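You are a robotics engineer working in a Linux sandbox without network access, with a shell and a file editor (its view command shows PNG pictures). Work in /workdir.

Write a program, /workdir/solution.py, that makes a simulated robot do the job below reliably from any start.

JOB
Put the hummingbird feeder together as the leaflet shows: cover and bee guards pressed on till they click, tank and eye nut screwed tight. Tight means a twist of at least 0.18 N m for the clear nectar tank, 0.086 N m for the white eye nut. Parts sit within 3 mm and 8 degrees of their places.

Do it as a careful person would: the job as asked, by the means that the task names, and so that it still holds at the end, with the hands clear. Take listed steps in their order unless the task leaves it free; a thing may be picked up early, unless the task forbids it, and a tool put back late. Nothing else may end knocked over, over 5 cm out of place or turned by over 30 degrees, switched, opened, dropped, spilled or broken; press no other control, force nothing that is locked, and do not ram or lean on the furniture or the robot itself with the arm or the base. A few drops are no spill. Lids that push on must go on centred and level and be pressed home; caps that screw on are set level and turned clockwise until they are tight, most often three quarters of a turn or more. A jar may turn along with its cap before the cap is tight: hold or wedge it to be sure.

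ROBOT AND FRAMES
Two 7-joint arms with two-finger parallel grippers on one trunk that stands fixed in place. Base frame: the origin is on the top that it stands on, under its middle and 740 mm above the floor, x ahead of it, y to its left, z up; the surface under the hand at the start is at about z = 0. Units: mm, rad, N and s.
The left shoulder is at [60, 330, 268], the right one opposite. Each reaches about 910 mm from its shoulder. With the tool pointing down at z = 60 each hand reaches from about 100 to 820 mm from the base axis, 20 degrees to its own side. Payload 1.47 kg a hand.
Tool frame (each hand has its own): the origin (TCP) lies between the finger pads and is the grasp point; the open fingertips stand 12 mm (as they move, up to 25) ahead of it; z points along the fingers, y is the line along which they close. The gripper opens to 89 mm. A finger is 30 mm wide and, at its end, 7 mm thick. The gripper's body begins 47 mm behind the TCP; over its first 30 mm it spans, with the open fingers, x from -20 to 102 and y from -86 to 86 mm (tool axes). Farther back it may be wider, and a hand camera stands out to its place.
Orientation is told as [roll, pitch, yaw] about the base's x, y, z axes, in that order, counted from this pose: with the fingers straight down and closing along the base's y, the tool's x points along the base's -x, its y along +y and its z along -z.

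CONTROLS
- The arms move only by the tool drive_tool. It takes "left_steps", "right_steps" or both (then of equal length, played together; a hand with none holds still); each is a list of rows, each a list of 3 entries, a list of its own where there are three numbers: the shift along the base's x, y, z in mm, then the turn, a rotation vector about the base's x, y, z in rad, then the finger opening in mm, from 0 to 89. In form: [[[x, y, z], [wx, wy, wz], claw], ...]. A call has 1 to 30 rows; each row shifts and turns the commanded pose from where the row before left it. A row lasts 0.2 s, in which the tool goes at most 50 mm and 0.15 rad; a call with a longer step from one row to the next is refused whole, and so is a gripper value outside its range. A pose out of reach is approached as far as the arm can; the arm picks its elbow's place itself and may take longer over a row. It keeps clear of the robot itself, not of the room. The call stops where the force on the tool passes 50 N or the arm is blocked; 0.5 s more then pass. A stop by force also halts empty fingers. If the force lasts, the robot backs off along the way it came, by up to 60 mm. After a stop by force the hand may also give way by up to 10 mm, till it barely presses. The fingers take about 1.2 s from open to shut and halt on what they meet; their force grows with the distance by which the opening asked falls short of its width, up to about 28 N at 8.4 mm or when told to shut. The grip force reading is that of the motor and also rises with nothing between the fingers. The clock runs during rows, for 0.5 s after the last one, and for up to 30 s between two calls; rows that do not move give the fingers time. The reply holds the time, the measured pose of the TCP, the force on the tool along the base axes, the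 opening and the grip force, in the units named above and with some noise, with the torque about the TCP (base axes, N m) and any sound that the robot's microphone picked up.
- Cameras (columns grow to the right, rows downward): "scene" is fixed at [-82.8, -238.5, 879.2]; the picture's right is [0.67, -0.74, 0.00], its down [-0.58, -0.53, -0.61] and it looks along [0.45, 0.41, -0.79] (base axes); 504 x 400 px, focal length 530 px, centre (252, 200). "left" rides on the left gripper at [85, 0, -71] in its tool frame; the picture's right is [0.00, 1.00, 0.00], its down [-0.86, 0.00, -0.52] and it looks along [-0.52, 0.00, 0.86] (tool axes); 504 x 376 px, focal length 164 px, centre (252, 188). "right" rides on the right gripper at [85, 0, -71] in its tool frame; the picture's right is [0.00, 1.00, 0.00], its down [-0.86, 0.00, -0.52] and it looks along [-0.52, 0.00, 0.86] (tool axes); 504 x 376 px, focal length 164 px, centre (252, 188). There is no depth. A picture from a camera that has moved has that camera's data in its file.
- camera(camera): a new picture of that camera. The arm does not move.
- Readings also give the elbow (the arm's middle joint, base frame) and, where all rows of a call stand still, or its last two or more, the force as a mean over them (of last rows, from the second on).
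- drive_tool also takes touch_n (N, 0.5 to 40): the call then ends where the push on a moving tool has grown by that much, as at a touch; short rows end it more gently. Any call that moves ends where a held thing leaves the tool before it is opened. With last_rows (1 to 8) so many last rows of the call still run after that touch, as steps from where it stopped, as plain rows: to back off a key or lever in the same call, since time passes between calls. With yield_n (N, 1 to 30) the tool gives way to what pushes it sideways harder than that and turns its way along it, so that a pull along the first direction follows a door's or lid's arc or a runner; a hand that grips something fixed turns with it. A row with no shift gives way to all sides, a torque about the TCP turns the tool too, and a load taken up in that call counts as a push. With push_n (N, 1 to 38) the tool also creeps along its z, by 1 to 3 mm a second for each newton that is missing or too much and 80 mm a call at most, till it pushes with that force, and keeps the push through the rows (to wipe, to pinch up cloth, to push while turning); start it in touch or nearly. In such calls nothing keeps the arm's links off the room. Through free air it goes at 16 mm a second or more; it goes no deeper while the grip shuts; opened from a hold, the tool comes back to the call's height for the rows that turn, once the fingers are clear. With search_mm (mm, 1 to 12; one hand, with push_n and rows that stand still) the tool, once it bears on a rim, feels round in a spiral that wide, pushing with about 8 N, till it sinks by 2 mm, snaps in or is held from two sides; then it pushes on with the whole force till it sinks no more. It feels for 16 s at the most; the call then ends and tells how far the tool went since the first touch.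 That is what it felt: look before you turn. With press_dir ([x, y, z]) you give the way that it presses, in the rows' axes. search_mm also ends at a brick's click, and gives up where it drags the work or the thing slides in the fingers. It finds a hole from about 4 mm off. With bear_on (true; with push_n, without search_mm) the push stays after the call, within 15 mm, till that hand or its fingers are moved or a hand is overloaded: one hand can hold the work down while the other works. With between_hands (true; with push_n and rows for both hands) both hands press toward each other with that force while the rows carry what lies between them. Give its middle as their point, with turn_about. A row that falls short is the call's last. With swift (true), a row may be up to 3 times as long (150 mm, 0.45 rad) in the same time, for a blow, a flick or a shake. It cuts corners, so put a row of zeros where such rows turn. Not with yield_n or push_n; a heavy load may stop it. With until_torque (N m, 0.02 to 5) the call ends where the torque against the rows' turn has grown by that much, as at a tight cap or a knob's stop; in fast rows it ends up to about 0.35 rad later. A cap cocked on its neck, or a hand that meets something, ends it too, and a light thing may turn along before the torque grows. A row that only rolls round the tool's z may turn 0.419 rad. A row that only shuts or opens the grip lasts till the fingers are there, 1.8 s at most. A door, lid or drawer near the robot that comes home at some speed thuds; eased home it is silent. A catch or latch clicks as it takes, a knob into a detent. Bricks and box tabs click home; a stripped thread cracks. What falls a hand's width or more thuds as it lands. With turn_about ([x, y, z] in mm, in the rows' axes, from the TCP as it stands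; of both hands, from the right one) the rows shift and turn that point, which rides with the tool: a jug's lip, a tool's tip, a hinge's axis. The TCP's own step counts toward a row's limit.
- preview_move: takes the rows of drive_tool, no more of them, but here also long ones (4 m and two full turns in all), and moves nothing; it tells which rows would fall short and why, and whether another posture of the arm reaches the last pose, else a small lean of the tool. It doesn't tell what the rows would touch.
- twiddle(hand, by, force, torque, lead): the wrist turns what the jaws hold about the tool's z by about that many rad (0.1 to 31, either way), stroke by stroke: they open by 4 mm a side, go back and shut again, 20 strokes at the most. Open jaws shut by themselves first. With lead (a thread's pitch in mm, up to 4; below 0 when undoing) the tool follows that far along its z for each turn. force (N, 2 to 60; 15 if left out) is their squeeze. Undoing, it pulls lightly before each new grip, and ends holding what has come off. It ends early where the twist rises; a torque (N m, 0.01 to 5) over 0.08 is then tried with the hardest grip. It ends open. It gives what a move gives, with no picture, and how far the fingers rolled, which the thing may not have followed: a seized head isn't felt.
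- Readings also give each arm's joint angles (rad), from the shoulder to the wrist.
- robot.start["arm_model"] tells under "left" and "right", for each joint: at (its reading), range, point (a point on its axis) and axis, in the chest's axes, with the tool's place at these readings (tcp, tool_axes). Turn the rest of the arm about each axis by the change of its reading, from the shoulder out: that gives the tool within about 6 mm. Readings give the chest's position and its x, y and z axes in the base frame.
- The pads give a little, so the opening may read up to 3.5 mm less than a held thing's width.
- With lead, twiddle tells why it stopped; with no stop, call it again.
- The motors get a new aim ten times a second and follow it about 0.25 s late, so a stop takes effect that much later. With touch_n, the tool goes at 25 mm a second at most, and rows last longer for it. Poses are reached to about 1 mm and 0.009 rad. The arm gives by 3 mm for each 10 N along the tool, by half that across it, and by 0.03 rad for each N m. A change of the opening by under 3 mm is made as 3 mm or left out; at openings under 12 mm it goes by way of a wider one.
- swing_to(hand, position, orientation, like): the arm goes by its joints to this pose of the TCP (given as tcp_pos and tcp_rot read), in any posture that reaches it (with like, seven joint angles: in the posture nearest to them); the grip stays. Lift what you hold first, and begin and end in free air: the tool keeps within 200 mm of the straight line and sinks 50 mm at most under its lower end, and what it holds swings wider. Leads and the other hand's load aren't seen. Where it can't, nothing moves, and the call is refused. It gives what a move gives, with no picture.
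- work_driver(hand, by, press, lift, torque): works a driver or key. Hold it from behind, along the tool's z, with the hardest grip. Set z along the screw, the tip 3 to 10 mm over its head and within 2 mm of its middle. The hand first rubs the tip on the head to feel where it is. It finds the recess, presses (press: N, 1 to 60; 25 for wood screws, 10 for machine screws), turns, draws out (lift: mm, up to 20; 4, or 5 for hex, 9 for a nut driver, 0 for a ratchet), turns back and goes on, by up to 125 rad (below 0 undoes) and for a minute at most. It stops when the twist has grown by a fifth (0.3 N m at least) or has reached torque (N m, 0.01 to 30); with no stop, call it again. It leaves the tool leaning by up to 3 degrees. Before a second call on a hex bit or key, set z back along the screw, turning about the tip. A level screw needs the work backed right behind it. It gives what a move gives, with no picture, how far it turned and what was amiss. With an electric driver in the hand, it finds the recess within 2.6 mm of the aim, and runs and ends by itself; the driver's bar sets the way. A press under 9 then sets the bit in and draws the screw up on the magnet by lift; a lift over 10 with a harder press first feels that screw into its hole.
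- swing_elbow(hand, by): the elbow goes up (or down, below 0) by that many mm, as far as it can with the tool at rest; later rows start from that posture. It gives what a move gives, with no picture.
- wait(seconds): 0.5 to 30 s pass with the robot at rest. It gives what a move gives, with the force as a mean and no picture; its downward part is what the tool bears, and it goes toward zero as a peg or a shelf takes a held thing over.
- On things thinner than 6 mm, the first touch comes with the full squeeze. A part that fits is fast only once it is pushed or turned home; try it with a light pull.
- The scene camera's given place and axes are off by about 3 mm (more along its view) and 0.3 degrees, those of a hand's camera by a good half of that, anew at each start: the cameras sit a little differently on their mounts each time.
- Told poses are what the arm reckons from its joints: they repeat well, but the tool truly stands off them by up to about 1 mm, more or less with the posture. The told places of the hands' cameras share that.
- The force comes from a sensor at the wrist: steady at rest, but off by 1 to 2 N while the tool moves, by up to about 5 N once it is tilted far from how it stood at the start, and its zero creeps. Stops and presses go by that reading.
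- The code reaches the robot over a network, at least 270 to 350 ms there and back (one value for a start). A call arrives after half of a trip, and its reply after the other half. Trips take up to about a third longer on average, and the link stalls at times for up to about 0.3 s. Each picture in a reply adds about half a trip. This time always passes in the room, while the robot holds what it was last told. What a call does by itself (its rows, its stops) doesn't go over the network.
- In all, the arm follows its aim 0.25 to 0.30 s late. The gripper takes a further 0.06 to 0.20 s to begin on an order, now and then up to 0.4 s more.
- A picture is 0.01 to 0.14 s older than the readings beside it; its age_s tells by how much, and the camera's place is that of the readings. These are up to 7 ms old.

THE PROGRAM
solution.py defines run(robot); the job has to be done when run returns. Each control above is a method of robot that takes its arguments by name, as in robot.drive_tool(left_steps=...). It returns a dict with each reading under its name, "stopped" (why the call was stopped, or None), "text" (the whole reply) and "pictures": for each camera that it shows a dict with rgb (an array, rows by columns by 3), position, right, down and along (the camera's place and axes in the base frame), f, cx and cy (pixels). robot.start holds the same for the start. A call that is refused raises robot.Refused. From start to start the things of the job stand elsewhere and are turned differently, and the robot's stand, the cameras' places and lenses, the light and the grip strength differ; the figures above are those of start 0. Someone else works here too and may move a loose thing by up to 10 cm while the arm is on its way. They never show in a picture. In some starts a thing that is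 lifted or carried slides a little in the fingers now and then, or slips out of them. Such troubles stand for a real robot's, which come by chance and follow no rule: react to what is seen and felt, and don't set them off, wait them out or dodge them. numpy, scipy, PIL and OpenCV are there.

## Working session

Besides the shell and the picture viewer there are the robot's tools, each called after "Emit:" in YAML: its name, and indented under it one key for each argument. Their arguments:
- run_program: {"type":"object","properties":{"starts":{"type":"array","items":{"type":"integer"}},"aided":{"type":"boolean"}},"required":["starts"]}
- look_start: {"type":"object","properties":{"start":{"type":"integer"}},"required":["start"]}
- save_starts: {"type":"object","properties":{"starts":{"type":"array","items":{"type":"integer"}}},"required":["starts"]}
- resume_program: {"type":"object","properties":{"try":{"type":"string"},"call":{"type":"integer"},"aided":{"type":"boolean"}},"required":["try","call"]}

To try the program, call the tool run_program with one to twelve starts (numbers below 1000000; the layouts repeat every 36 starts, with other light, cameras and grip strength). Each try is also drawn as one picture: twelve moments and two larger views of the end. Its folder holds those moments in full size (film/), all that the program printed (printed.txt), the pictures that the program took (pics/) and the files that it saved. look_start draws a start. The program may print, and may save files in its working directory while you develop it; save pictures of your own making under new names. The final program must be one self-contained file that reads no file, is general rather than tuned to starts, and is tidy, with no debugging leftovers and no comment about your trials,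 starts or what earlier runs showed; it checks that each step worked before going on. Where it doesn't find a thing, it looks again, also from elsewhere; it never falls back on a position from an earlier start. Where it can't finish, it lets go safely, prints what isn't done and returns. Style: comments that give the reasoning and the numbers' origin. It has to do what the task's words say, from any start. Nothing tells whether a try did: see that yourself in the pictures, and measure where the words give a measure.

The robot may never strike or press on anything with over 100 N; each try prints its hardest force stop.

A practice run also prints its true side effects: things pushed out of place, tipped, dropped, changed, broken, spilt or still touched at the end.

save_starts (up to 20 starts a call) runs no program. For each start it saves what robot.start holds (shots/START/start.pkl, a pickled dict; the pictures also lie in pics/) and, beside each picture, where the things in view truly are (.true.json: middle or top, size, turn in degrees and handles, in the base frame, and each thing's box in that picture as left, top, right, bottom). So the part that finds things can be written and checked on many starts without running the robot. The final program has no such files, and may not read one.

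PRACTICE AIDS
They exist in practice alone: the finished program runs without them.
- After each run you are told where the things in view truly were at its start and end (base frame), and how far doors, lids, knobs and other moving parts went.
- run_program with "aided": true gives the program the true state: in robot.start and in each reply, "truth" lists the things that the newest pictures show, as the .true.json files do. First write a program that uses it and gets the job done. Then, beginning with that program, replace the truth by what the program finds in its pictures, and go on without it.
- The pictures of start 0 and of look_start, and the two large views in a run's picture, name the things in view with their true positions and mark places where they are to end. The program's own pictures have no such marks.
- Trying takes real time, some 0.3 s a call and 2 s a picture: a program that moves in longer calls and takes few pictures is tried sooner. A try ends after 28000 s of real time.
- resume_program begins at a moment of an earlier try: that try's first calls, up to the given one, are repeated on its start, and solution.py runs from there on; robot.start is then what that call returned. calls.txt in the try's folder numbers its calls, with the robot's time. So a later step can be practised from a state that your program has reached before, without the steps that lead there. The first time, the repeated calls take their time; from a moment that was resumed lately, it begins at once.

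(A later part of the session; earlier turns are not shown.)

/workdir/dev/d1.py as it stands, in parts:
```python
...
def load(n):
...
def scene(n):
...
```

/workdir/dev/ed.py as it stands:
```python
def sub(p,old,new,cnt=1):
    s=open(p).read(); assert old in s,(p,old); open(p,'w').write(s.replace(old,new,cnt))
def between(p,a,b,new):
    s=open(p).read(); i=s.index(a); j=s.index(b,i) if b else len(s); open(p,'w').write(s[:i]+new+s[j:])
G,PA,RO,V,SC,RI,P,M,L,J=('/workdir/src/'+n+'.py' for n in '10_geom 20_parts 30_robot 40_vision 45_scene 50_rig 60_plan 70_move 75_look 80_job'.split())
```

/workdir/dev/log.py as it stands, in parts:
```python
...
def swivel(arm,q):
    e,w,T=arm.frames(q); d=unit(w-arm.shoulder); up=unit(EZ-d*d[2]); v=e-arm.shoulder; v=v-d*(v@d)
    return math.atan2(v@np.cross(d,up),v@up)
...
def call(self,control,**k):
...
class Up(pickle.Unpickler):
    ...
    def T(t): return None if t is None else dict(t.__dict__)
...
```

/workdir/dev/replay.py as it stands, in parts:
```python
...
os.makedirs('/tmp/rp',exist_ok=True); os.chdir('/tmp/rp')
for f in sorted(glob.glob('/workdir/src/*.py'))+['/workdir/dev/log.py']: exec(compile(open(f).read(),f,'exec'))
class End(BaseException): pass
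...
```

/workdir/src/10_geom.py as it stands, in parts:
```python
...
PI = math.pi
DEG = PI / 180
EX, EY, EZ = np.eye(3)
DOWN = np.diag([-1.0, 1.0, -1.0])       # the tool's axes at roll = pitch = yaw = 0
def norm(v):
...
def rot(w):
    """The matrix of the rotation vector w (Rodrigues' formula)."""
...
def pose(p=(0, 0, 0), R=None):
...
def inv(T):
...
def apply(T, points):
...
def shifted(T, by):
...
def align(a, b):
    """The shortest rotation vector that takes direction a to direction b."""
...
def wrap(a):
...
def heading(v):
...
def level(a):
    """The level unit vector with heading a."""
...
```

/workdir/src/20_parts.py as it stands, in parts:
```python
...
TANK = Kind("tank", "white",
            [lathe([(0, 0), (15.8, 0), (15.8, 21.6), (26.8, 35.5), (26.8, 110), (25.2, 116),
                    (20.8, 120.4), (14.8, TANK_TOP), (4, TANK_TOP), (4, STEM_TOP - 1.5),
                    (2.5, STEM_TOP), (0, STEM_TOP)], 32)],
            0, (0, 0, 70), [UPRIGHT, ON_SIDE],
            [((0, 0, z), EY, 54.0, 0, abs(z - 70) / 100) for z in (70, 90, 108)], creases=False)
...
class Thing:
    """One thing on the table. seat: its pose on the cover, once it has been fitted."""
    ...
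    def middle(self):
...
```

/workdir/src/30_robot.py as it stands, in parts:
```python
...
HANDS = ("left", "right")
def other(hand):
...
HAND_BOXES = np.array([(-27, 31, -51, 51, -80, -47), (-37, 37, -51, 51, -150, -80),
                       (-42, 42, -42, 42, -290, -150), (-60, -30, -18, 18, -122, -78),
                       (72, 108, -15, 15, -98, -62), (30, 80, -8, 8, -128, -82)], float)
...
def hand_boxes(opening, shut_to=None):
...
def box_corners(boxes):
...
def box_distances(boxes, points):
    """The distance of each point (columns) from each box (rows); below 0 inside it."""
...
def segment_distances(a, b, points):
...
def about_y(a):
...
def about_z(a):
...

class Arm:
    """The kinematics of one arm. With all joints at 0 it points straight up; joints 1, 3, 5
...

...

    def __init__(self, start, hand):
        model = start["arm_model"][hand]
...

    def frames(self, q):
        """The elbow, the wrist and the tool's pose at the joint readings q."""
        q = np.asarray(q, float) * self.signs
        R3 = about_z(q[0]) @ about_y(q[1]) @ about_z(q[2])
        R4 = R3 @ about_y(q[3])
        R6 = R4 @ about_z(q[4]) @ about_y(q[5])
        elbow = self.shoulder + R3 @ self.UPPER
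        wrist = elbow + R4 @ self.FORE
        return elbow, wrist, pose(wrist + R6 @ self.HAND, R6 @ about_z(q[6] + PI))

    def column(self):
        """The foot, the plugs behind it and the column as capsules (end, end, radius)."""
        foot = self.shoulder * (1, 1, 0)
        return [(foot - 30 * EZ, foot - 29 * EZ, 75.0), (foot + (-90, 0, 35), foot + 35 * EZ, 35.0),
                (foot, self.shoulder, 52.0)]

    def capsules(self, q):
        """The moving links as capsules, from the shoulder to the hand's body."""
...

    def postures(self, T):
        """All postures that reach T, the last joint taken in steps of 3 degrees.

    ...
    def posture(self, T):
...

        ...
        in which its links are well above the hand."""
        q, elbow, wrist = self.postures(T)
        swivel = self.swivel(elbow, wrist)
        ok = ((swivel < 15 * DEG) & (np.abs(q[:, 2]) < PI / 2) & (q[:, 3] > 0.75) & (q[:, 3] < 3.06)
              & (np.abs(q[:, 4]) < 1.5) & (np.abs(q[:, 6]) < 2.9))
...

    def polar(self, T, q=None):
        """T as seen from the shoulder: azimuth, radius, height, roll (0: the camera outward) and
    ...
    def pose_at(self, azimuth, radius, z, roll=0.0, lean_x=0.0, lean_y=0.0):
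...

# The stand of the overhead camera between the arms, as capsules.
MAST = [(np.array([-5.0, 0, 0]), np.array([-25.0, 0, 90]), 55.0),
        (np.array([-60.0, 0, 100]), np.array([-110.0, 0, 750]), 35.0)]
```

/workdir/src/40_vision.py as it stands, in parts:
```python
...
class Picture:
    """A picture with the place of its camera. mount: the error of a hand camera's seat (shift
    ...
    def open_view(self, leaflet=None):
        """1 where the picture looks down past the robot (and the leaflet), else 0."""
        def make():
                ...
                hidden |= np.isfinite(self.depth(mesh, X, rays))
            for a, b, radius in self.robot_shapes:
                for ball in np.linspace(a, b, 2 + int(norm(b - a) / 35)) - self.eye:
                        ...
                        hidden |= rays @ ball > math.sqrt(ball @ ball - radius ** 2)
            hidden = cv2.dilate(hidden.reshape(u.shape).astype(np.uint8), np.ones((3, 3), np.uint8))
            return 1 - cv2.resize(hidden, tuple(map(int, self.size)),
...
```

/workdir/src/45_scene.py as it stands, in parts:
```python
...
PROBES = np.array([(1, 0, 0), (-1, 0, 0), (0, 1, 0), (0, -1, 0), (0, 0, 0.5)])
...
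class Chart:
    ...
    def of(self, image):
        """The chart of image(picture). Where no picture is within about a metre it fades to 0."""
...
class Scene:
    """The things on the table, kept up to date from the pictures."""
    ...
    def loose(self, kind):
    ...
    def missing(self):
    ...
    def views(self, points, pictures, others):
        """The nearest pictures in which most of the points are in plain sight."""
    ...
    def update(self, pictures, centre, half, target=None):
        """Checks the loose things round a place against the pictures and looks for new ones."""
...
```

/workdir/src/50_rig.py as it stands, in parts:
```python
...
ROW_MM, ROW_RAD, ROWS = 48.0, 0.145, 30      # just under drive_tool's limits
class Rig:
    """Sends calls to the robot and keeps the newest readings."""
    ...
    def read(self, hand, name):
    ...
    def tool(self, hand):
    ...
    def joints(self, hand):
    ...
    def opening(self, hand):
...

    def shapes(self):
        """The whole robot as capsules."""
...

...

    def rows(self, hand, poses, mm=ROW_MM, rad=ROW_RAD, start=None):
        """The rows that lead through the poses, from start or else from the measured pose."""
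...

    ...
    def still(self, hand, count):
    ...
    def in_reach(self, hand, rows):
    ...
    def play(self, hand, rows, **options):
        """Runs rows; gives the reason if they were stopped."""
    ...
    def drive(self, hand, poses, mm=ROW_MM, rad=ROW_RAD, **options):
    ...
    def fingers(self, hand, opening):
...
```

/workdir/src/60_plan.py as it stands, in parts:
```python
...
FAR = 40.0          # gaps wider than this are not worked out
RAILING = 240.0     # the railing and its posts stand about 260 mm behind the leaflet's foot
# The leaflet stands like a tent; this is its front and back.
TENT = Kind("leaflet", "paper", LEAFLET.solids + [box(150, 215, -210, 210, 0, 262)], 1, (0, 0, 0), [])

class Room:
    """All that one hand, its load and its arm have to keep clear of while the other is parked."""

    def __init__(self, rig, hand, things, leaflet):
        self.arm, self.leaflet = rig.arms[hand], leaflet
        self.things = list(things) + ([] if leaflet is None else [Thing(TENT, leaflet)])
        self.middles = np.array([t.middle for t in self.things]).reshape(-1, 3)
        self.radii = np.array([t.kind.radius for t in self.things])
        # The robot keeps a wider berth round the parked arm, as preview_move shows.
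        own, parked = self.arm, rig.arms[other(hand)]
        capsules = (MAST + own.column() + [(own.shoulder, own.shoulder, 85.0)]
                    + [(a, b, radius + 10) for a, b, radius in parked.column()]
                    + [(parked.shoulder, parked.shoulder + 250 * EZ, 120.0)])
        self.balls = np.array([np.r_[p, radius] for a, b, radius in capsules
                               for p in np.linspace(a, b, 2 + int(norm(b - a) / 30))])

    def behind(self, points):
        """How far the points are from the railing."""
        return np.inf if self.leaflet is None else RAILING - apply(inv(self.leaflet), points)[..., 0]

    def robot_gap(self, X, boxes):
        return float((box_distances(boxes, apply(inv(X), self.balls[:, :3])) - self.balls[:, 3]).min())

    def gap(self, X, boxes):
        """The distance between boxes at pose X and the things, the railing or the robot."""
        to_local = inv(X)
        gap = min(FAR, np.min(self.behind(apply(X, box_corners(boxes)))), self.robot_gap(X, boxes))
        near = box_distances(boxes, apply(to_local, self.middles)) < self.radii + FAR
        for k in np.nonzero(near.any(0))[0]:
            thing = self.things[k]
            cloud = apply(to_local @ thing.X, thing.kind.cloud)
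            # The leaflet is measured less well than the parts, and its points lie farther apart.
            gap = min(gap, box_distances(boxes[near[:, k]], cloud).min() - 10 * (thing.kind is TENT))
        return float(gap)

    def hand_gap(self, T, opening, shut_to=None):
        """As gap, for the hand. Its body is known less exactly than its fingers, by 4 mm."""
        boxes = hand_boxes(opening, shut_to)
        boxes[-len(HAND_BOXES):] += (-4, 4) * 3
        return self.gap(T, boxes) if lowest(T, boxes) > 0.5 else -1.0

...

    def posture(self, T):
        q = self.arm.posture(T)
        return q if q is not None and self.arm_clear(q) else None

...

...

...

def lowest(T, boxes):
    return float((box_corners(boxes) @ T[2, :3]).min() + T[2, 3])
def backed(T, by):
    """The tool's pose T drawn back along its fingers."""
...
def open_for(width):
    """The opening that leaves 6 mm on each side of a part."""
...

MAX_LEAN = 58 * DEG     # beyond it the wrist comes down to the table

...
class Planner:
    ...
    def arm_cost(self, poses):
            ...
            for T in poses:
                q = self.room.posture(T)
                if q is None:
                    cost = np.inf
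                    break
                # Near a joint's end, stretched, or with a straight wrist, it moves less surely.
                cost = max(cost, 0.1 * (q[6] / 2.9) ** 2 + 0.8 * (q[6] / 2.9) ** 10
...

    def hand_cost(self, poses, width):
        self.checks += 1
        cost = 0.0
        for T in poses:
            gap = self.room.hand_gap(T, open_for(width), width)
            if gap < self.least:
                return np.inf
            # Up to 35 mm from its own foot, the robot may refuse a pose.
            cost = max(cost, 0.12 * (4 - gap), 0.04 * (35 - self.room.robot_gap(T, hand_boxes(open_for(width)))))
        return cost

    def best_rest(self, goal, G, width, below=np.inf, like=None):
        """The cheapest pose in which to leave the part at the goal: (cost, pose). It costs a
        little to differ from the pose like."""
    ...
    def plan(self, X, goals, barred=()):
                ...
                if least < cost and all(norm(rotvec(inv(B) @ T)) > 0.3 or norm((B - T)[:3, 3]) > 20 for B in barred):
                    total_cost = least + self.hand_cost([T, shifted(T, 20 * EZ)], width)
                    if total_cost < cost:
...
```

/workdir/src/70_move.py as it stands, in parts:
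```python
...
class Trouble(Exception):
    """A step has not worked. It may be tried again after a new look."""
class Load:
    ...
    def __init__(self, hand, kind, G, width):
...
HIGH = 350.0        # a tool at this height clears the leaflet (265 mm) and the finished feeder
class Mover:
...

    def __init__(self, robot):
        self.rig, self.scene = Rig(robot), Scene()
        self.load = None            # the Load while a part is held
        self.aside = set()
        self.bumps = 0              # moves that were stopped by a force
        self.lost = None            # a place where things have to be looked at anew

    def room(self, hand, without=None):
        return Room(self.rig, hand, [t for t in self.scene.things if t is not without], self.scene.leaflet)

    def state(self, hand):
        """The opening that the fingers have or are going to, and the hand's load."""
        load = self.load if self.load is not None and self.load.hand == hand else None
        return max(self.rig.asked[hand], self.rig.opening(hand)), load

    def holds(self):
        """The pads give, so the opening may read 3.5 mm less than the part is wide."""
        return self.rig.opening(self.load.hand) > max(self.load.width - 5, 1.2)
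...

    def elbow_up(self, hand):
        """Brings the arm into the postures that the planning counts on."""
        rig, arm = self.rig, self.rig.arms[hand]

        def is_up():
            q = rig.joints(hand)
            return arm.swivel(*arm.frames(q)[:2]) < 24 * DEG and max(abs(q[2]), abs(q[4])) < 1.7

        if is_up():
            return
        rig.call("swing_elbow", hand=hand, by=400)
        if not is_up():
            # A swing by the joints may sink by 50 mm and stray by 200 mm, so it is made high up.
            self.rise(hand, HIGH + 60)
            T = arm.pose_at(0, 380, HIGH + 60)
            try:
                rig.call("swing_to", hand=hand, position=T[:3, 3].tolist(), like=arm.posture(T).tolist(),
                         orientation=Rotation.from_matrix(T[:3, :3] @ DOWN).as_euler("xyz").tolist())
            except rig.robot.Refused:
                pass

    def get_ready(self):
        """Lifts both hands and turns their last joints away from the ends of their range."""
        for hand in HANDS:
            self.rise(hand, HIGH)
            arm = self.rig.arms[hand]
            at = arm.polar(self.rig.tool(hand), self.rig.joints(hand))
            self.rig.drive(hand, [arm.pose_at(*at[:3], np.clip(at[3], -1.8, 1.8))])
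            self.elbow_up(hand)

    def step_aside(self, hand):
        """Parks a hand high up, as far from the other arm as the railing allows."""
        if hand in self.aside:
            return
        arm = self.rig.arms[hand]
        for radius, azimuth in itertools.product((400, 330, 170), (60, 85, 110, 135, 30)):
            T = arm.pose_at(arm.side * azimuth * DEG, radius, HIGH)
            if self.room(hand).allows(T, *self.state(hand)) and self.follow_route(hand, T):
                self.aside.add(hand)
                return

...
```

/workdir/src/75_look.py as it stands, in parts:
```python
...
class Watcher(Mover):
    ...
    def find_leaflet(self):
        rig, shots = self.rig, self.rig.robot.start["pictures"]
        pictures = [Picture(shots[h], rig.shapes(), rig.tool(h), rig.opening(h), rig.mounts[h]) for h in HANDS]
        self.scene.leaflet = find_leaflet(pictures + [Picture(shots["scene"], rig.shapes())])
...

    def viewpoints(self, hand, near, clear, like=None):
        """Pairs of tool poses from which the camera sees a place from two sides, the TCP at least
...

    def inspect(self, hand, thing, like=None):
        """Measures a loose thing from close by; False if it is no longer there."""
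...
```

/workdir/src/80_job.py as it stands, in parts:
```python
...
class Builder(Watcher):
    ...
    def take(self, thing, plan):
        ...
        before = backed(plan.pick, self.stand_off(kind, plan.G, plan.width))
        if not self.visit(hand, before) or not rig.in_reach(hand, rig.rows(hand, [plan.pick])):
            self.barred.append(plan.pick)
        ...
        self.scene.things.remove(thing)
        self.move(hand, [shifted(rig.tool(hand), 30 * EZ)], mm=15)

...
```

```bash
cd /workdir && cp -r src src_c5 && cat > /tmp/e.py <<'E'
exec(open('dev/ed.py').read())
between(RO,'class Arm:','    def __init__(self, start, hand):','''def mirrored(*balls):
    return np.array([(x, side * y, z, r) for x, y, z, r in balls for side in (1, -1)[:1 + (y > 0)]], float)


def placed(T, balls):
    return np.c_[apply(T, balls[:, :3]), balls[:, 3]]


# The links as balls (x, y, z, radius) in their own frames: foot, shoulder, upper arm, forearm,
# wrist and hand. They are fitted to where preview_move says that the robot would meet itself,
# which they foretell within 8 mm.
LINKS = [mirrored((0, 0, 0, 72), (13, 0, 68, 65), (7, 0, 140, 59), (-70, 0, 35, 40)),
         mirrored((0, 0, -74, 64), (21, 0, 0, 47), (-7, 83, 3, 53)),
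         mirrored((-30, 52, 86, 68), (-11, 0, 161, 72), (20, 0, 230, 58), (52, 30, 293, 60)),
         mirrored((-60, 0, 50, 58), (-77, 0, 110, 50), (-77, 0, 170, 45), (-78, 15, 215, 38),
                  (-83, 38, 258, 38), (-78, 25, 300, 36), (-78, 40, 341, 39)),
         mirrored((15, 19, 5, 52), (-40, 40, 0, 40)),
         mirrored((0, 44, -3, 23), (0, 72, -64, 16), (0, 0, -116, 51), (92, 0, -83, 21),
                  (-27, 0, -90, 36), (0, 0, -172, 45), (0, 0, -228, 38))]
LINK_OF = np.repeat(np.arange(len(LINKS)), [len(balls) for balls in LINKS])
# Which of them can meet: the foot, the shoulder and the upper arm, any link past their next.
CAN_MEET = (LINK_OF <= 2) & (LINK_OF[:, None] >= LINK_OF + 2)
# The stand of the overhead camera between the arms.
MAST = np.r_[[(3, 0, 27, 44), (-18, 0, 45, 41), (-7, 0, 87, 30)],
             np.linspace((-13, 0, 125, 21), (-84, 0, 450, 24), 12),
             np.linspace((-88, 0, 480, 31), (-110, 0, 750, 35), 7)]
CAMERA = np.array([85.0, 0, -71])       # in the tool's frame


def ball_gaps(a, b):
    return np.linalg.norm(a[:, None, :3] - b[:, :3], axis=2) - a[:, None, 3] - b[:, 3]


class Arm:
    """The kinematics of one arm. With all joints at 0 it points straight up; joints 1, 3, 5
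    and 7 then turn about z and the others about y. The links are those of arm_model."""

    UPPER = np.array([52.5, 0, 293.0])      # shoulder to elbow
    FORE = np.array([-77.5, 0, 342.5])      # elbow to wrist
    HAND = np.array([-76.0, 0, 246.8])      # wrist to TCP

''')
between(RO,'    def frames(self, q):','    def postures(self, T):','''    def frames(self, q):
        """The poses of the LINKS at the joint readings q."""
        q = np.asarray(q, float) * self.signs
        R1 = about_z(q[0])
        R3 = R1 @ about_y(q[1]) @ about_z(q[2])
        R4 = R3 @ about_y(q[3])
        R6 = R4 @ about_z(q[4]) @ about_y(q[5])
        elbow = self.shoulder + R3 @ self.UPPER
        wrist = elbow + R4 @ self.FORE
        return [pose(self.shoulder * (1, 1, 0)), pose(self.shoulder, R1), pose(self.shoulder, R3),
                pose(elbow, R4), pose(wrist, R6), pose(wrist + R6 @ self.HAND, R6 @ about_z(q[6] + PI))]

    def balls(self, q):
        return np.concatenate([placed(T, balls) for T, balls in zip(self.frames(q), LINKS)])

''')
between(RO,'\n\n# The stand of the overhead camera between the arms, as capsules.',None,'')
sub(RO,'''    def posture(self, T):
''','''    def is_up(self, q):
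        """Whether it is near enough to one of the postures that posture() gives."""
        elbow, wrist = (T[:3, 3] for T in self.frames(q)[3:5])
        return self.swivel(elbow, wrist) < 24 * DEG and max(abs(q[2]), abs(q[4])) < 1.7

    def posture(self, T):
''')
between(RI,'    def shapes(self):','    def rows(','''    def shapes(self, hand=None):
        """The robot as balls, without the hand whose camera looks."""
        return np.concatenate([MAST] + [arm.balls(self.joints(h))[(LINK_OF < 5) | (h != hand)]
                                        for h, arm in self.arms.items()])

    def picture(self, hand, shot=None):
        shot = shot or self.call("camera", camera=hand)["pictures"][hand]
        return Picture(shot, self.shapes(hand), self.tool(hand), self.opening(hand), self.mounts[hand])

''')
between(V,'            for a, b, radius in self.robot_shapes:','            hidden = cv2.dilate','''            for *centre, radius in self.robot_shapes + (0, 0, 0, 16):       # with their cables
                ball = centre - self.eye
                if norm(ball) > radius + 15:
                    hidden |= rays @ ball > math.sqrt(ball @ ball - radius ** 2)
''')
sub(L,'''[Picture(shots[h], rig.shapes(), rig.tool(h), rig.opening(h), rig.mounts[h]) for h in HANDS]''','''[rig.picture(hand, shots[hand]) for hand in HANDS]''')
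sub('dev/log.py','e,w,T=arm.frames(q);','e,w=(T[:3,3] for T in arm.frames(q)[3:5]);')
E
python3 /tmp/e.py && cat > /tmp/t.py <<'E'
import glob,pickle,types
for f in sorted(glob.glob('/workdir/src/*.py')): exec(compile(open(f).read(),f,'exec'))
tiles=[]
for n,cam in((1,'scene'),(10,'scene'),(14,'scene'),(1,'left'),(10,'right'),(3,'right')):
    st=pickle.load(open(f'shots/{n}/start.pkl','rb')); rig=Rig(types.SimpleNamespace(start=st))
    p=Picture(st['pictures'][cam],rig.shapes()) if cam=='scene' else rig.picture(cam,st['pictures'][cam])
    m=p.open_view(); im=p.rgb.copy().astype(np.uint8); cs,_=cv2.findContours(m.astype(np.uint8),cv2.RETR_LIST,cv2.CHAIN_APPROX_NONE); cv2.drawContours(im,cs,-1,(255,0,255),1)
    tiles.append(im[:376])
cv2.imwrite('v/a.png',np.r_[np.concatenate(tiles[:3],1),np.concatenate(tiles[3:],1)][...,::-1])
print(rig.arms['left'].limits)
E
python3 /tmp/t.py
```

```text
[[-3.05433  3.05433]
 [-2.02458  2.05949]
 [-3.05433  3.05433]
 [-0.05236  3.15905]
 [-3.05433  3.05433]
 [-1.65806  3.10669]
 [-3.05433  3.05433]]
```

View /workdir/v/a.png

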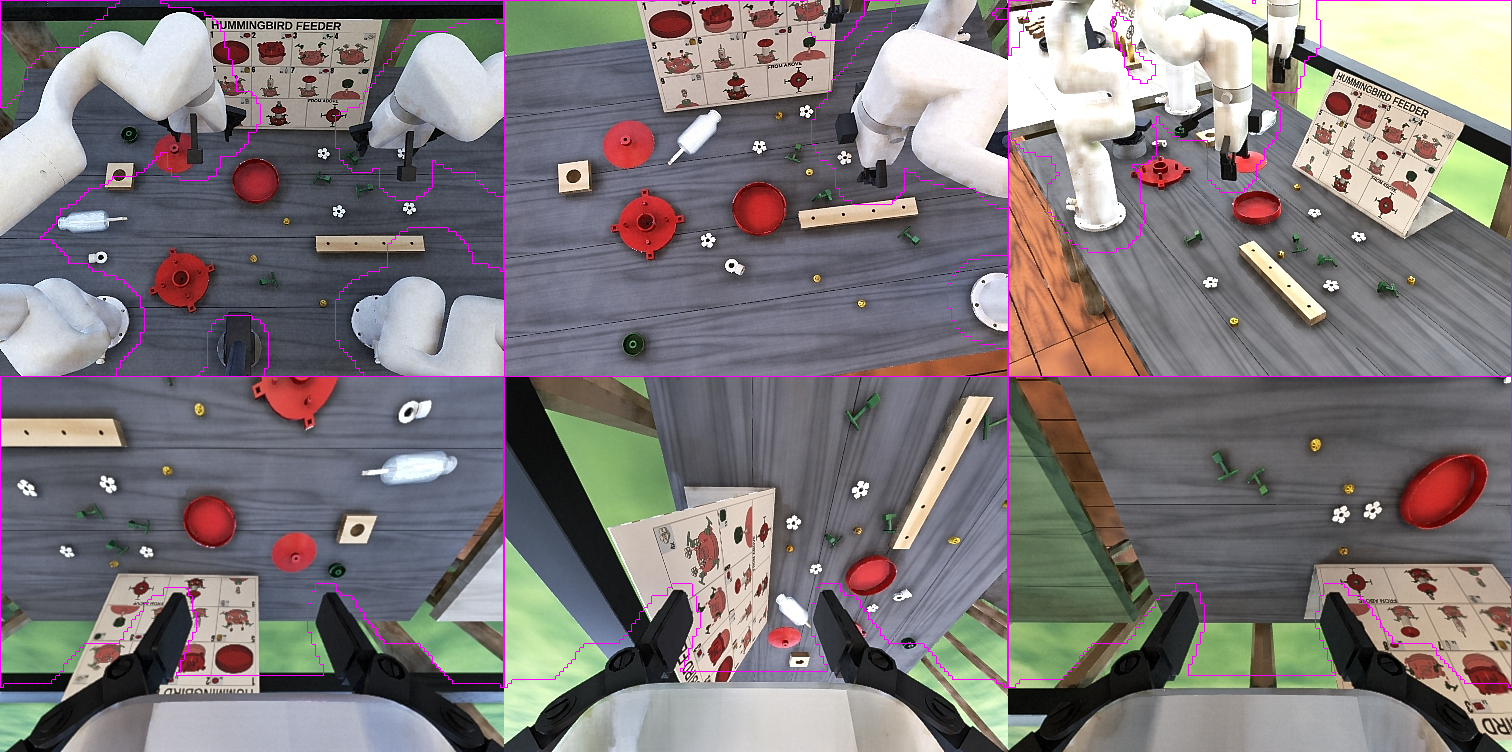

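```bash
cd /workdir && cat > /tmp/e.py <<'E'
exec(open('dev/ed.py').read())
sub(V,"self.robot_shapes + (0, 0, 0, 16):       # with their cables","self.robot_shapes:")
between(RI,'    def shapes(self, hand=None):','    def picture(','''    def shapes(self, hand=None):
        """The robot as balls, widened to take in its cables, without the hand that looks."""
        wider = np.outer(LINK_OF > 0, (0, 0, 0, 16))
        return np.concatenate([MAST] + [(arm.balls(self.joints(h)) + wider)[(LINK_OF < 5) | (h != hand)]
                                        for h, arm in self.arms.items()])

''')
between(P,'class Room:','def lowest(T, boxes):','''class Room:
    """All that one arm, its hand and its load have to keep clear of. fixed: the rest of the robot."""

    def __init__(self, arm, fixed, things, leaflet):
        self.arm, self.fixed, self.leaflet = arm, fixed, leaflet
        self.things = list(things) + ([] if leaflet is None else [Thing(TENT, leaflet)])
        self.middles = np.array([t.middle for t in self.things]).reshape(-1, 3)
        self.radii = np.array([t.kind.radius for t in self.things])

    def behind(self, points):
        """How far the points are from the railing."""
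        return np.inf if self.leaflet is None else RAILING - apply(inv(self.leaflet), points)[..., 0]

    def gap(self, X, boxes):
        """The distance between boxes at pose X and the things or the railing."""
        to_local = inv(X)
        gap = min(FAR, np.min(self.behind(apply(X, box_corners(boxes)))))
        near = box_distances(boxes, apply(to_local, self.middles)) < self.radii + FAR
        for k in np.nonzero(near.any(0))[0]:
            thing = self.things[k]
            cloud = apply(to_local @ thing.X, thing.kind.cloud)
            # The leaflet is measured less well than the parts, and its points lie farther apart.
            gap = min(gap, box_distances(boxes[near[:, k]], cloud).min() - 10 * (thing.kind is TENT))
        return float(gap)

    def hand_gap(self, T, opening, shut_to=None):
        """As gap, for the hand. Its body is known less exactly than its fingers, by 4 mm."""
        boxes = hand_boxes(opening, shut_to)
        boxes[-len(HAND_BOXES):] += (-4, 4) * 3
        return self.gap(T, boxes) if lowest(T, boxes) > 0.5 else -np.inf

    def arm_gap(self, T, load=None):
        """The narrowest gap that the arm leaves to the robot and the room when its tool is at T.
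        The elbow may stand a little otherwise than planned, so the room is given 15 mm more."""
        q = self.arm.posture(T)
        if q is None:
            return -np.inf
        balls = self.arm.balls(q)
        links = balls[(LINK_OF >= 2) & (LINK_OF < 5)]
        gaps = [(links[:, 2] - links[:, 3]).min(), (self.behind(links[:, :3]) - links[:, 3]).min()]
        for k in np.nonzero((ball_gaps(links, np.c_[self.middles, self.radii]) < FAR).any(0))[0]:
            cloud = apply(self.things[k].X, self.things[k].kind.cloud)
            gaps.append(ball_gaps(links, np.c_[cloud, np.zeros(len(cloud))]).min())
        gap = min(min(gaps) - 15, ball_gaps(balls, balls)[CAN_MEET].min(),
                  ball_gaps(balls[LINK_OF >= 2], self.fixed).min())
        if load is not None:
            body = placed(load.G @ inv(T), np.r_[self.fixed, balls[LINK_OF <= 2]])
            gap = min(gap, (box_distances(load.kind.box, body[:, :3]) - body[:, 3]).min())
        return float(gap)

    def gaps(self, T, opening, load=None):
        """The gaps of the hand, with what it holds, and of the arm."""
        gap = self.hand_gap(T, opening)
        if load is not None:
            X = T @ inv(load.G)
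            gap = min(gap, self.gap(X, load.kind.box), apply(X, load.kind.hull)[:, 2].min() + 2)
        return np.array([gap, self.arm_gap(T, load) if gap > -FAR else gap])

    def allows(self, T, opening, load=None):
        return bool((self.gaps(T, opening, load) >= ROOMY).all())


def span(a, b):
    """About how far any point of the hand goes between two polar poses (see Arm.polar)."""
    d = b - a
    return norm(d[:3] * ((a[1] + b[1]) / 2, 1, 1)) + 120 * abs(d[0] + d[3]) + 200 * norm(d[4:])


class Router:
    """Finds free ways from the tool pose start (in posture q) to goal, as lists of polar poses.
    A straight line between those is an arc about the shoulder, so it neither crosses the arm's
    foot nor winds up the last joint."""

    def __init__(self, room, start, q, goal, opening, load):
        self.room, self.arm, self.hand = room, room.arm, (opening, load)
        self.ends = [self.arm.polar(start, q), self.arm.polar(goal, self.arm.posture(goal))]
        self.at_ends = [np.maximum(room.gaps(T, opening, load), -10) for T in (start, goal)]
        self.wanted = ROOMY

    def reach(self, a, b):
        """The last free pose on the line from a to b. The way's ends may lie close to things;
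        from there on the gaps have to widen by 1 mm in 20."""
        length, done, step = span(a, b), 0.0, 8.0
        while done < length:
            v = a + (b - a) * min(1.0, (done + step) / length)
            least = np.min([self.wanted] + [gaps - 2 + 0.05 * span(v, end)
                                            for gaps, end in zip(self.at_ends, self.ends)], 0)
            gaps = self.room.gaps(self.arm.pose_at(*v), *self.hand)
            if (gaps < least).any():
                return a + (b - a) * done / length
            done, step = done + step, float(np.clip(gaps.min(), 8, FAR))
        return b

    def free(self, *way):
        return all(self.reach(a, b) is b for a, b in zip(way, way[1:]))

    def climb(self, end, z):
        """The way from one end to height z: straight up, or first back along the fingers."""
        T = self.arm.pose_at(*end)
        for by in (0, 70, 150):
            via = self.arm.polar(backed(T, by))
            via[3] = end[3] + wrap(via[3] - end[3])
            way = [end, via, np.r_[via[:2], max(z, via[2]), via[3:]]]
            if self.free(*way):
                return way
        return None

    def plain_ways(self):
        """Straight if it is near, else up, over and down, the lowest first."""
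        a, b = self.ends
        if norm((b - a)[:3] * (a[1], 1, 1)) < 130 and self.free(a, b):
            yield [a, b]
        for z in max(a[2], b[2]) + np.array([0, 30, 70, 120, 180, 260]):
            first = self.climb(a, z)
            last = first and self.climb(b, z)
            if last and self.free(first[-1], last[-1]):
                yield first + last[::-1]

    def any_way(self, random):
        """Grows a tree of free lines from each end, toward random poses, till the two meet."""
        azimuths = sorted(end[0] for end in self.ends)
        low = np.array([azimuths[0] - 0.7, 150, 50, -2.5, -0.5, -0.5])
        high = np.array([azimuths[1] + 0.7, 650, 480, 2.5, 0.5, 0.5])
        trees = [[[end]] for end in self.ends]      # each branch is the whole way from its root

        def grow(tree, aim, loose):
            branch = min(tree, key=lambda way: span(way[-1], aim))
            aim = np.where(loose, aim, branch[-1]) if not loose.all() else aim
            tip = self.reach(branch[-1], aim)
            if tip is aim or span(branch[-1], tip) > 15:
                tree.append(branch + [tip])
                return tip
            return None

        for k in range(500):
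            tip = grow(trees[k % 2], random.uniform(low, high), random.random(6) < 0.6)
            if tip is not None and grow(trees[1 - k % 2], tip, np.ones(6, bool)) is tip:
                way, short = trees[0][-1] + trees[1][-1][-2::-1], [0]
                while short[-1] < len(way) - 1:     # leave out the corners that aren't needed
                    at = short[-1]
                    short.append(next((n for n in range(len(way) - 1, at + 1, -1)
                                       if self.free(way[at], way[n])), at + 1))
                return [way[n] for n in short]
        return None

    def ways(self):
        """The ways to try, each as a list of legs and each leg as a list of tool poses."""
        def found():
            yield from itertools.islice(self.plain_ways(), 3)
            for seed, more in enumerate((0, 12, 25)):
                self.wanted = ROOMY + (0, more)
                way = self.any_way(np.random.default_rng(seed))
                if way is None:
                    return
                yield way

        for way in found():
            legs = [np.linspace(a, b, 1 + math.ceil(span(a, b) / 45))[1:]
                    for a, b in zip(way, way[1:]) if span(a, b) > 0.01]
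            yield [[self.arm.pose_at(*v) for v in leg] for leg in legs or [way[-1:]]]


''')
sub(P,"RAILING = 240.0 ","ROOMY = np.array([14.0, 20.0])      # the gaps that the hand and the arm keep on their way\nRAILING = 240.0 ")
sub(P,'''                q = self.room.posture(T)
                if q is None:
                    cost = np.inf
                    break
''','''                if self.room.arm_gap(T) < -10:
                    cost = np.inf
                    break
                q = self.arm.posture(T)
''')
between(P,'    def hand_cost(self, poses, width):','    def best_rest(','''    def hand_cost(self, poses, width):
        """The cost of narrow gaps at these poses."""
        self.checks += 1
        cost = 0.0
        for T in poses:
            gap = self.room.hand_gap(T, open_for(width), width)
            if gap < self.least:
                return np.inf
            cost = max(cost, 0.12 * (4 - gap))
        gap = min(self.room.arm_gap(T) for T in poses)
        return max(cost, 0.07 * (25 - gap)) if gap > 3 else np.inf

''')
sub(P,"shifted(T, 20 * EZ)], width)","shifted(T, LIFT * EZ)], width)")
sub(P,"MAX_LEAN = 58","LIFT = 22.0             # takes the tank out of its block\nMAX_LEAN = 58")
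# posture cache
sub(RO,'''        q, elbow, wrist = self.postures(T)
        swivel = self.swivel(elbow, wrist)
''','''        q, elbow, wrist = self.postures(T)
        swivel = self.swivel(elbow, wrist)
''')
between(M,'    def __init__(self, robot):','    def state(self, hand):','''    def __init__(self, robot):
        self.rig, self.scene = Rig(robot), Scene()
        self.load = None            # the Load while a part is held
        self.aside = set()          # the hands that are parked
        self.bumps = 0              # moves that were stopped by a force
        self.lost = None            # a place where things have to be looked at anew

    def room(self, hand, without=None, now=False):
        """The room with the other arm as it stands now, or else as it will stand once parked."""
        rig, idle = self.rig, other(hand)
        q = rig.joints(idle)
        if not now and idle not in self.aside:
            q = next((rig.arms[idle].posture(T) for T in self.parking_places(idle)), q)
        return Room(rig.arms[hand], np.r_[MAST, rig.arms[idle].balls(q)],
                    [t for t in self.scene.things if t is not without], self.scene.leaflet)

''')
between(M,'    def elbow_up(self, hand):',None,'''    def elbow_up(self, hand):
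        """Swings the elbow back if it has drifted; gives whether it is up."""
        rig, arm = self.rig, self.rig.arms[hand]
        if not arm.is_up(rig.joints(hand)):
            rig.call("swing_elbow", hand=hand, by=400)
        return arm.is_up(rig.joints(hand))

    def change_posture(self, hand):
        """Takes the arm by its joints into the postures that the planning counts on. Such a swing
        may sink by 50 mm and stray by 200 mm, so it is made high up."""
        rig, arm = self.rig, self.rig.arms[hand]
        self.rise(hand, HIGH + 60)
        room = self.room(hand, now=True)
        poses = [arm.pose_at(arm.side * azimuth * DEG, 380, HIGH + 60) for azimuth in (0, 30, -30, 60)]
        for T in sorted(poses, key=lambda T: -min(room.behind(T[:3, 3]), 250)):
            try:
                rig.call("swing_to", hand=hand, position=T[:3, 3].tolist(), like=arm.posture(T).tolist(),
                         orientation=Rotation.from_matrix(T[:3, :3] @ DOWN).as_euler("xyz").tolist())
                return
            except rig.robot.Refused:
                continue

    def get_ready(self):
        """Lifts both hands and turns their last joints away from the ends of their range."""
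        for hand in HANDS:
            self.rise(hand, HIGH)
            arm = self.rig.arms[hand]
            at = arm.polar(self.rig.tool(hand), self.rig.joints(hand))
            self.rig.drive(hand, [arm.pose_at(*at[:3], np.clip(at[3], -1.8, 1.8))])
            if not self.elbow_up(hand):
                self.change_posture(hand)

    def parking_places(self, hand):
        """High up, and as far from the other arm as the railing allows."""
        arm = self.rig.arms[hand]
        room = Room(arm, MAST, [], self.scene.leaflet)
        for azimuth, radius in itertools.product((60, 85, 110, 135, 35, 10), (400, 330, 270)):
            T = arm.pose_at(arm.side * azimuth * DEG, radius, HIGH)
            if room.allows(T, 89.0):
                yield T

    def step_aside(self, hand):
        places = itertools.islice(self.parking_places(hand), 5)
        if hand not in self.aside and any(self.follow_route(hand, T) for T in places):
            self.aside.add(hand)

    def visit(self, hand, goal, opening=None):
        """Takes a hand to a pose, where empty fingers get that opening; False if there is no way."""
        self.step_aside(other(hand))
        self.aside.discard(hand)
        return self.follow_route(hand, goal, opening if self.state(hand)[1] is None else None)

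    def can_look_from(self, room, hand, T):
        """Empty fingers are opened wide for a picture."""
        opening, load = self.state(hand)
        return room.allows(T, 89.0 if load is None else opening, load)

    def travel(self, hand, goal):
        if not self.visit(hand, goal):
            raise Trouble(f"there is no free way for the {hand} hand")

    def follow_route(self, hand, goal, opening=None):
        """Takes the first free way that the robot's own preview passes; False if there is none."""
        rig = self.rig
        if not self.elbow_up(hand) and rig.tool(hand)[2, 3] > HIGH - 60:
            self.change_posture(hand)
        router = Router(self.room(hand, now=True), rig.tool(hand), rig.joints(hand), goal, *self.state(hand))
        for legs in router.ways():
            stride = max(2, math.ceil(sum(map(len, legs)) / (ROWS - len(legs))))
            rows = rig.rows(hand, [T for leg in legs for T in leg[::-stride][::-1]], np.inf, np.inf)
            if len(rows) > 1 and not rig.in_reach(hand, rows):
                continue
            rows, at = [], None
            for leg in legs:        # a still row at each corner keeps the arm from cutting it
                rows += rig.still(hand, int(at is not None)) + rig.rows(hand, leg, start=at)
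                at = leg[-1]
            if opening not in (None, rig.asked[hand]):
                rig.asked[hand] = opening
                rows += rig.still(hand, 1)
            self.check_arrival(hand, goal, rig.play(hand, rows))
            self.elbow_up(hand)
            return True
        return False
''')
sub(J,"not rig.in_reach(hand, rig.rows(hand, [plan.pick])):","not rig.in_reach(hand, rig.rows(hand, [plan.pick, shifted(plan.pick, LIFT * EZ)])):")
sub(J,"[shifted(rig.tool(hand), 30 * EZ)], mm=15)","[shifted(rig.tool(hand), LIFT * EZ)], mm=11)")
between(L,'    def viewpoints(','    def inspect(','''    def viewpoints(self, hand, near, clear, like, others):
        """Pairs of tool poses from which the camera sees a place from two sides, the TCP at least
        `clear` away from it. The first is nearly over it. The second has it between the fingers,
        if possible with the tool turned like the pose given."""
        room, arm, load = self.room(hand), self.rig.arms[hand], self.state(hand)[1]
        clouds = [apply(t.X, t.kind.cloud) for t in others if t.middle[2] > near[2] + 15]

        def serves(T):
            eye = apply(T, CAMERA)
            return (all(segment_distances(eye, near, cloud).min() > 3 for cloud in clouds)
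                    and (segment_distances(eye, near, room.fixed[:, :3]) > room.fixed[:, 3]).all()
                    and self.can_look_from(room, hand, T))

        leans = [(0, 0)] + [size * level(a * PI / 4)[1::-1] for size in (-0.4, -0.8)
                            for a in (0, 4, 1, -1, 2, -2, 3, -3)]
        turns = [arm.pose_at(heading(near - arm.shoulder), 0, 0, roll, *lean)[:3, :3]
                 for lean in leans for roll in (0, 1.5, -1.5, 2.6, -2.6)]
        ways = [] if like is None else [(more, like[:3, :3]) for more in (0, 25, 60)]
        for more, R in ways + list(itertools.product((0, 60, 130, 230), turns)):
            T = backed(pose(near, R), clear + more)
            flat = rot(align(R[:, 2], -EZ)) @ R
            offsets = [(-85, 0), (-60, 60), (-60, -60), (0, 75), (0, -75)]
            if load is not None and load.kind.radius > 35:     # a wide load hides what is under it
                T, offsets = shifted(T, flat @ (-95, 0, 0)), [(0, 70), (0, -70)]
            if serves(T):
                yield from itertools.islice(((U, T) for U in (shifted(T, flat @ (x, y, 0)) for x, y in offsets)
                                             if serves(U)), 1)

    def look(self, hand, near, size, clear, like=None, past=()):
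        """Two or more close pictures that show a place of that size; past: things that may hide it."""
        pictures, others = [], [t for t in self.scene.things if t not in past]
        for pair in itertools.islice(self.viewpoints(hand, near, clear, like, others), 6):
            pictures += [self.picture(hand) for T in pair if self.visit(hand, T, 89.0)]
            if len(self.scene.views(near + 0.5 * size * PROBES, pictures, others)) > 1:
                if self.state(hand)[1] is not None:
                    self.follow_load(pictures)
                return pictures
        raise Trouble(f"the {hand} hand can't get a view")

    def look_round(self, near):
        """Brings what is known round a place up to date, with whichever hand gets there."""
        clear = 240 if TANK in self.scene.missing() else 130      # it may stand there, 175 mm tall
        near = near * (1, 1, 0) + 10 * EZ
        past = [t for t in self.scene.things if norm((t.middle - near)[:2]) < t.kind.radius + 15]
        for hand in sorted(HANDS, key=lambda h: abs(norm(near - self.rig.arms[h].shoulder) - 520)):
            try:
                self.scene.update(self.look(hand, near, 20, clear, past=past), near, 220)
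                return
            except Trouble:
                continue

''')
E
python3 /tmp/e.py && grep -n "robot_gap\|laden_gap\|room.posture\|capsules\|column()\|\.routes" src/*.py dev/log.py; sed -n 1,12p runs/028_start1/log.txt | cut -c1-220; python3 - <<'E'
import pickle
f=open('/workdir/runs/028_start1/record.pkl','rb'); s=pickle.load(f)
seen=set()
while True:
    try: c,r=pickle.load(f)
    except EOFError: break
    if c not in seen and not isinstance(r,str): seen.add(c); print(c,list(r)[:30] if c=='drive_tool' else [k for k in r if 'left' not in k and 'right' not in k], r['text'][:100].replace('\n','|'))
E
```

```text
1 dri l 1  p [385.7, 65.5, 349.8] r [0. 0. 0.] F [0.5, -0.2, -0.1] Tz -0.01 op 88.7 sw -2 q7 -2.44 
2 dri l 5  p [385.8, 65.3, 349.8] r [0.   0.   0.66] F [0.2, -0.1, 0.2] Tz 0.0 op 88.7 sw -1 q7 -1.789 
3 dri r 1  p [358.3, -292.6, 349.9] r [ 0. -0.  0.] F [0.1, 0.4, 0.0] Tz -0.02 op 88.7 sw 53 q7 -2.443 
4 dri r 9  p [358.2, -292.9, 349.8] r [-0.    0.   -1.22] F [0.2, 0.4, -0.2] Tz 0.0 op 88.7 sw 33 q7 -1.438 
5 swi r 0 {'by': 400} p [358.2, -292.5, 349.8] r [-0.    0.   -1.21] F [0.2, 0.1, -0.4] Tz 0.0 op 88.7 sw 15 q7 -1.632 ['right hand out of reach, approached as far as the arm can: row 1']
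6 pre r 
7 dri r 24  p [259.0, -676.8, 350.0] r [0.   0.   2.09] F [-0.2, 0.7, 0.0] Tz 0.0 op 88.7 sw 14 q7 0.157 
8 pre l 
9 dri l 29  p [278.2, 641.1, 299.7] r [ 0.   -0.   -2.18] F [0.1, -0.1, 0.5] Tz 0.0 op 88.7 sw -17 q7 0.206 
10 cam l 
11 pre l 
12 dri l 7  p [369.8, 773.0, 300.0] r [-0.01  0.5  -2.19] F [0.5, -0.5, -0.1] Tz 0.04 op 88.7 sw -7 q7 0.138 
drive_tool ['stopped', 'text', 'clock', 'left_tcp_pos', 'left_tcp_rot', 'left_contact_force', 'left_ft_torque', 'left_opening', 'left_finger_force', 'left_joint angles', 'left_elbow', 'right_tcp_pos', 'right_tcp_rot', 'right_contact_force', 'right_ft_torque', 'right_opening', 'right_finger_force', 'right_joint angles', 'right_elbow', "left joints allow a turn about the tool's z of", 'chest position', 'chest axes', 'pictures'] clock: 1.9|left_tcp_pos: [385.7, 65.5, 349.8]|left_tcp_rot: [0.0, 0.0, 0.002]|left_contact_force: [0
swing_elbow ['stopped', 'text', 'clock', 'chest position', 'chest axes', 'pictures'] clock: 9.1|left_tcp_pos: [385.7, 65.3, 349.8]|left_tcp_rot: [0.0, 0.0, 0.658]|left_contact_force: [0
preview_move ['stopped', 'text', 'every row is in reach', 'pictures'] every row is in reach
camera ['stopped', 'text', 'taken', 'pictures'] taken
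swing_to ['stopped', 'text', 'clock', 'chest position', 'chest axes', 'pictures'] clock: 445.0|left_tcp_pos: [260.6, 676.6, 350.9]|left_tcp_rot: [0.002, 0.003, -2.093]|left_contact_f
```

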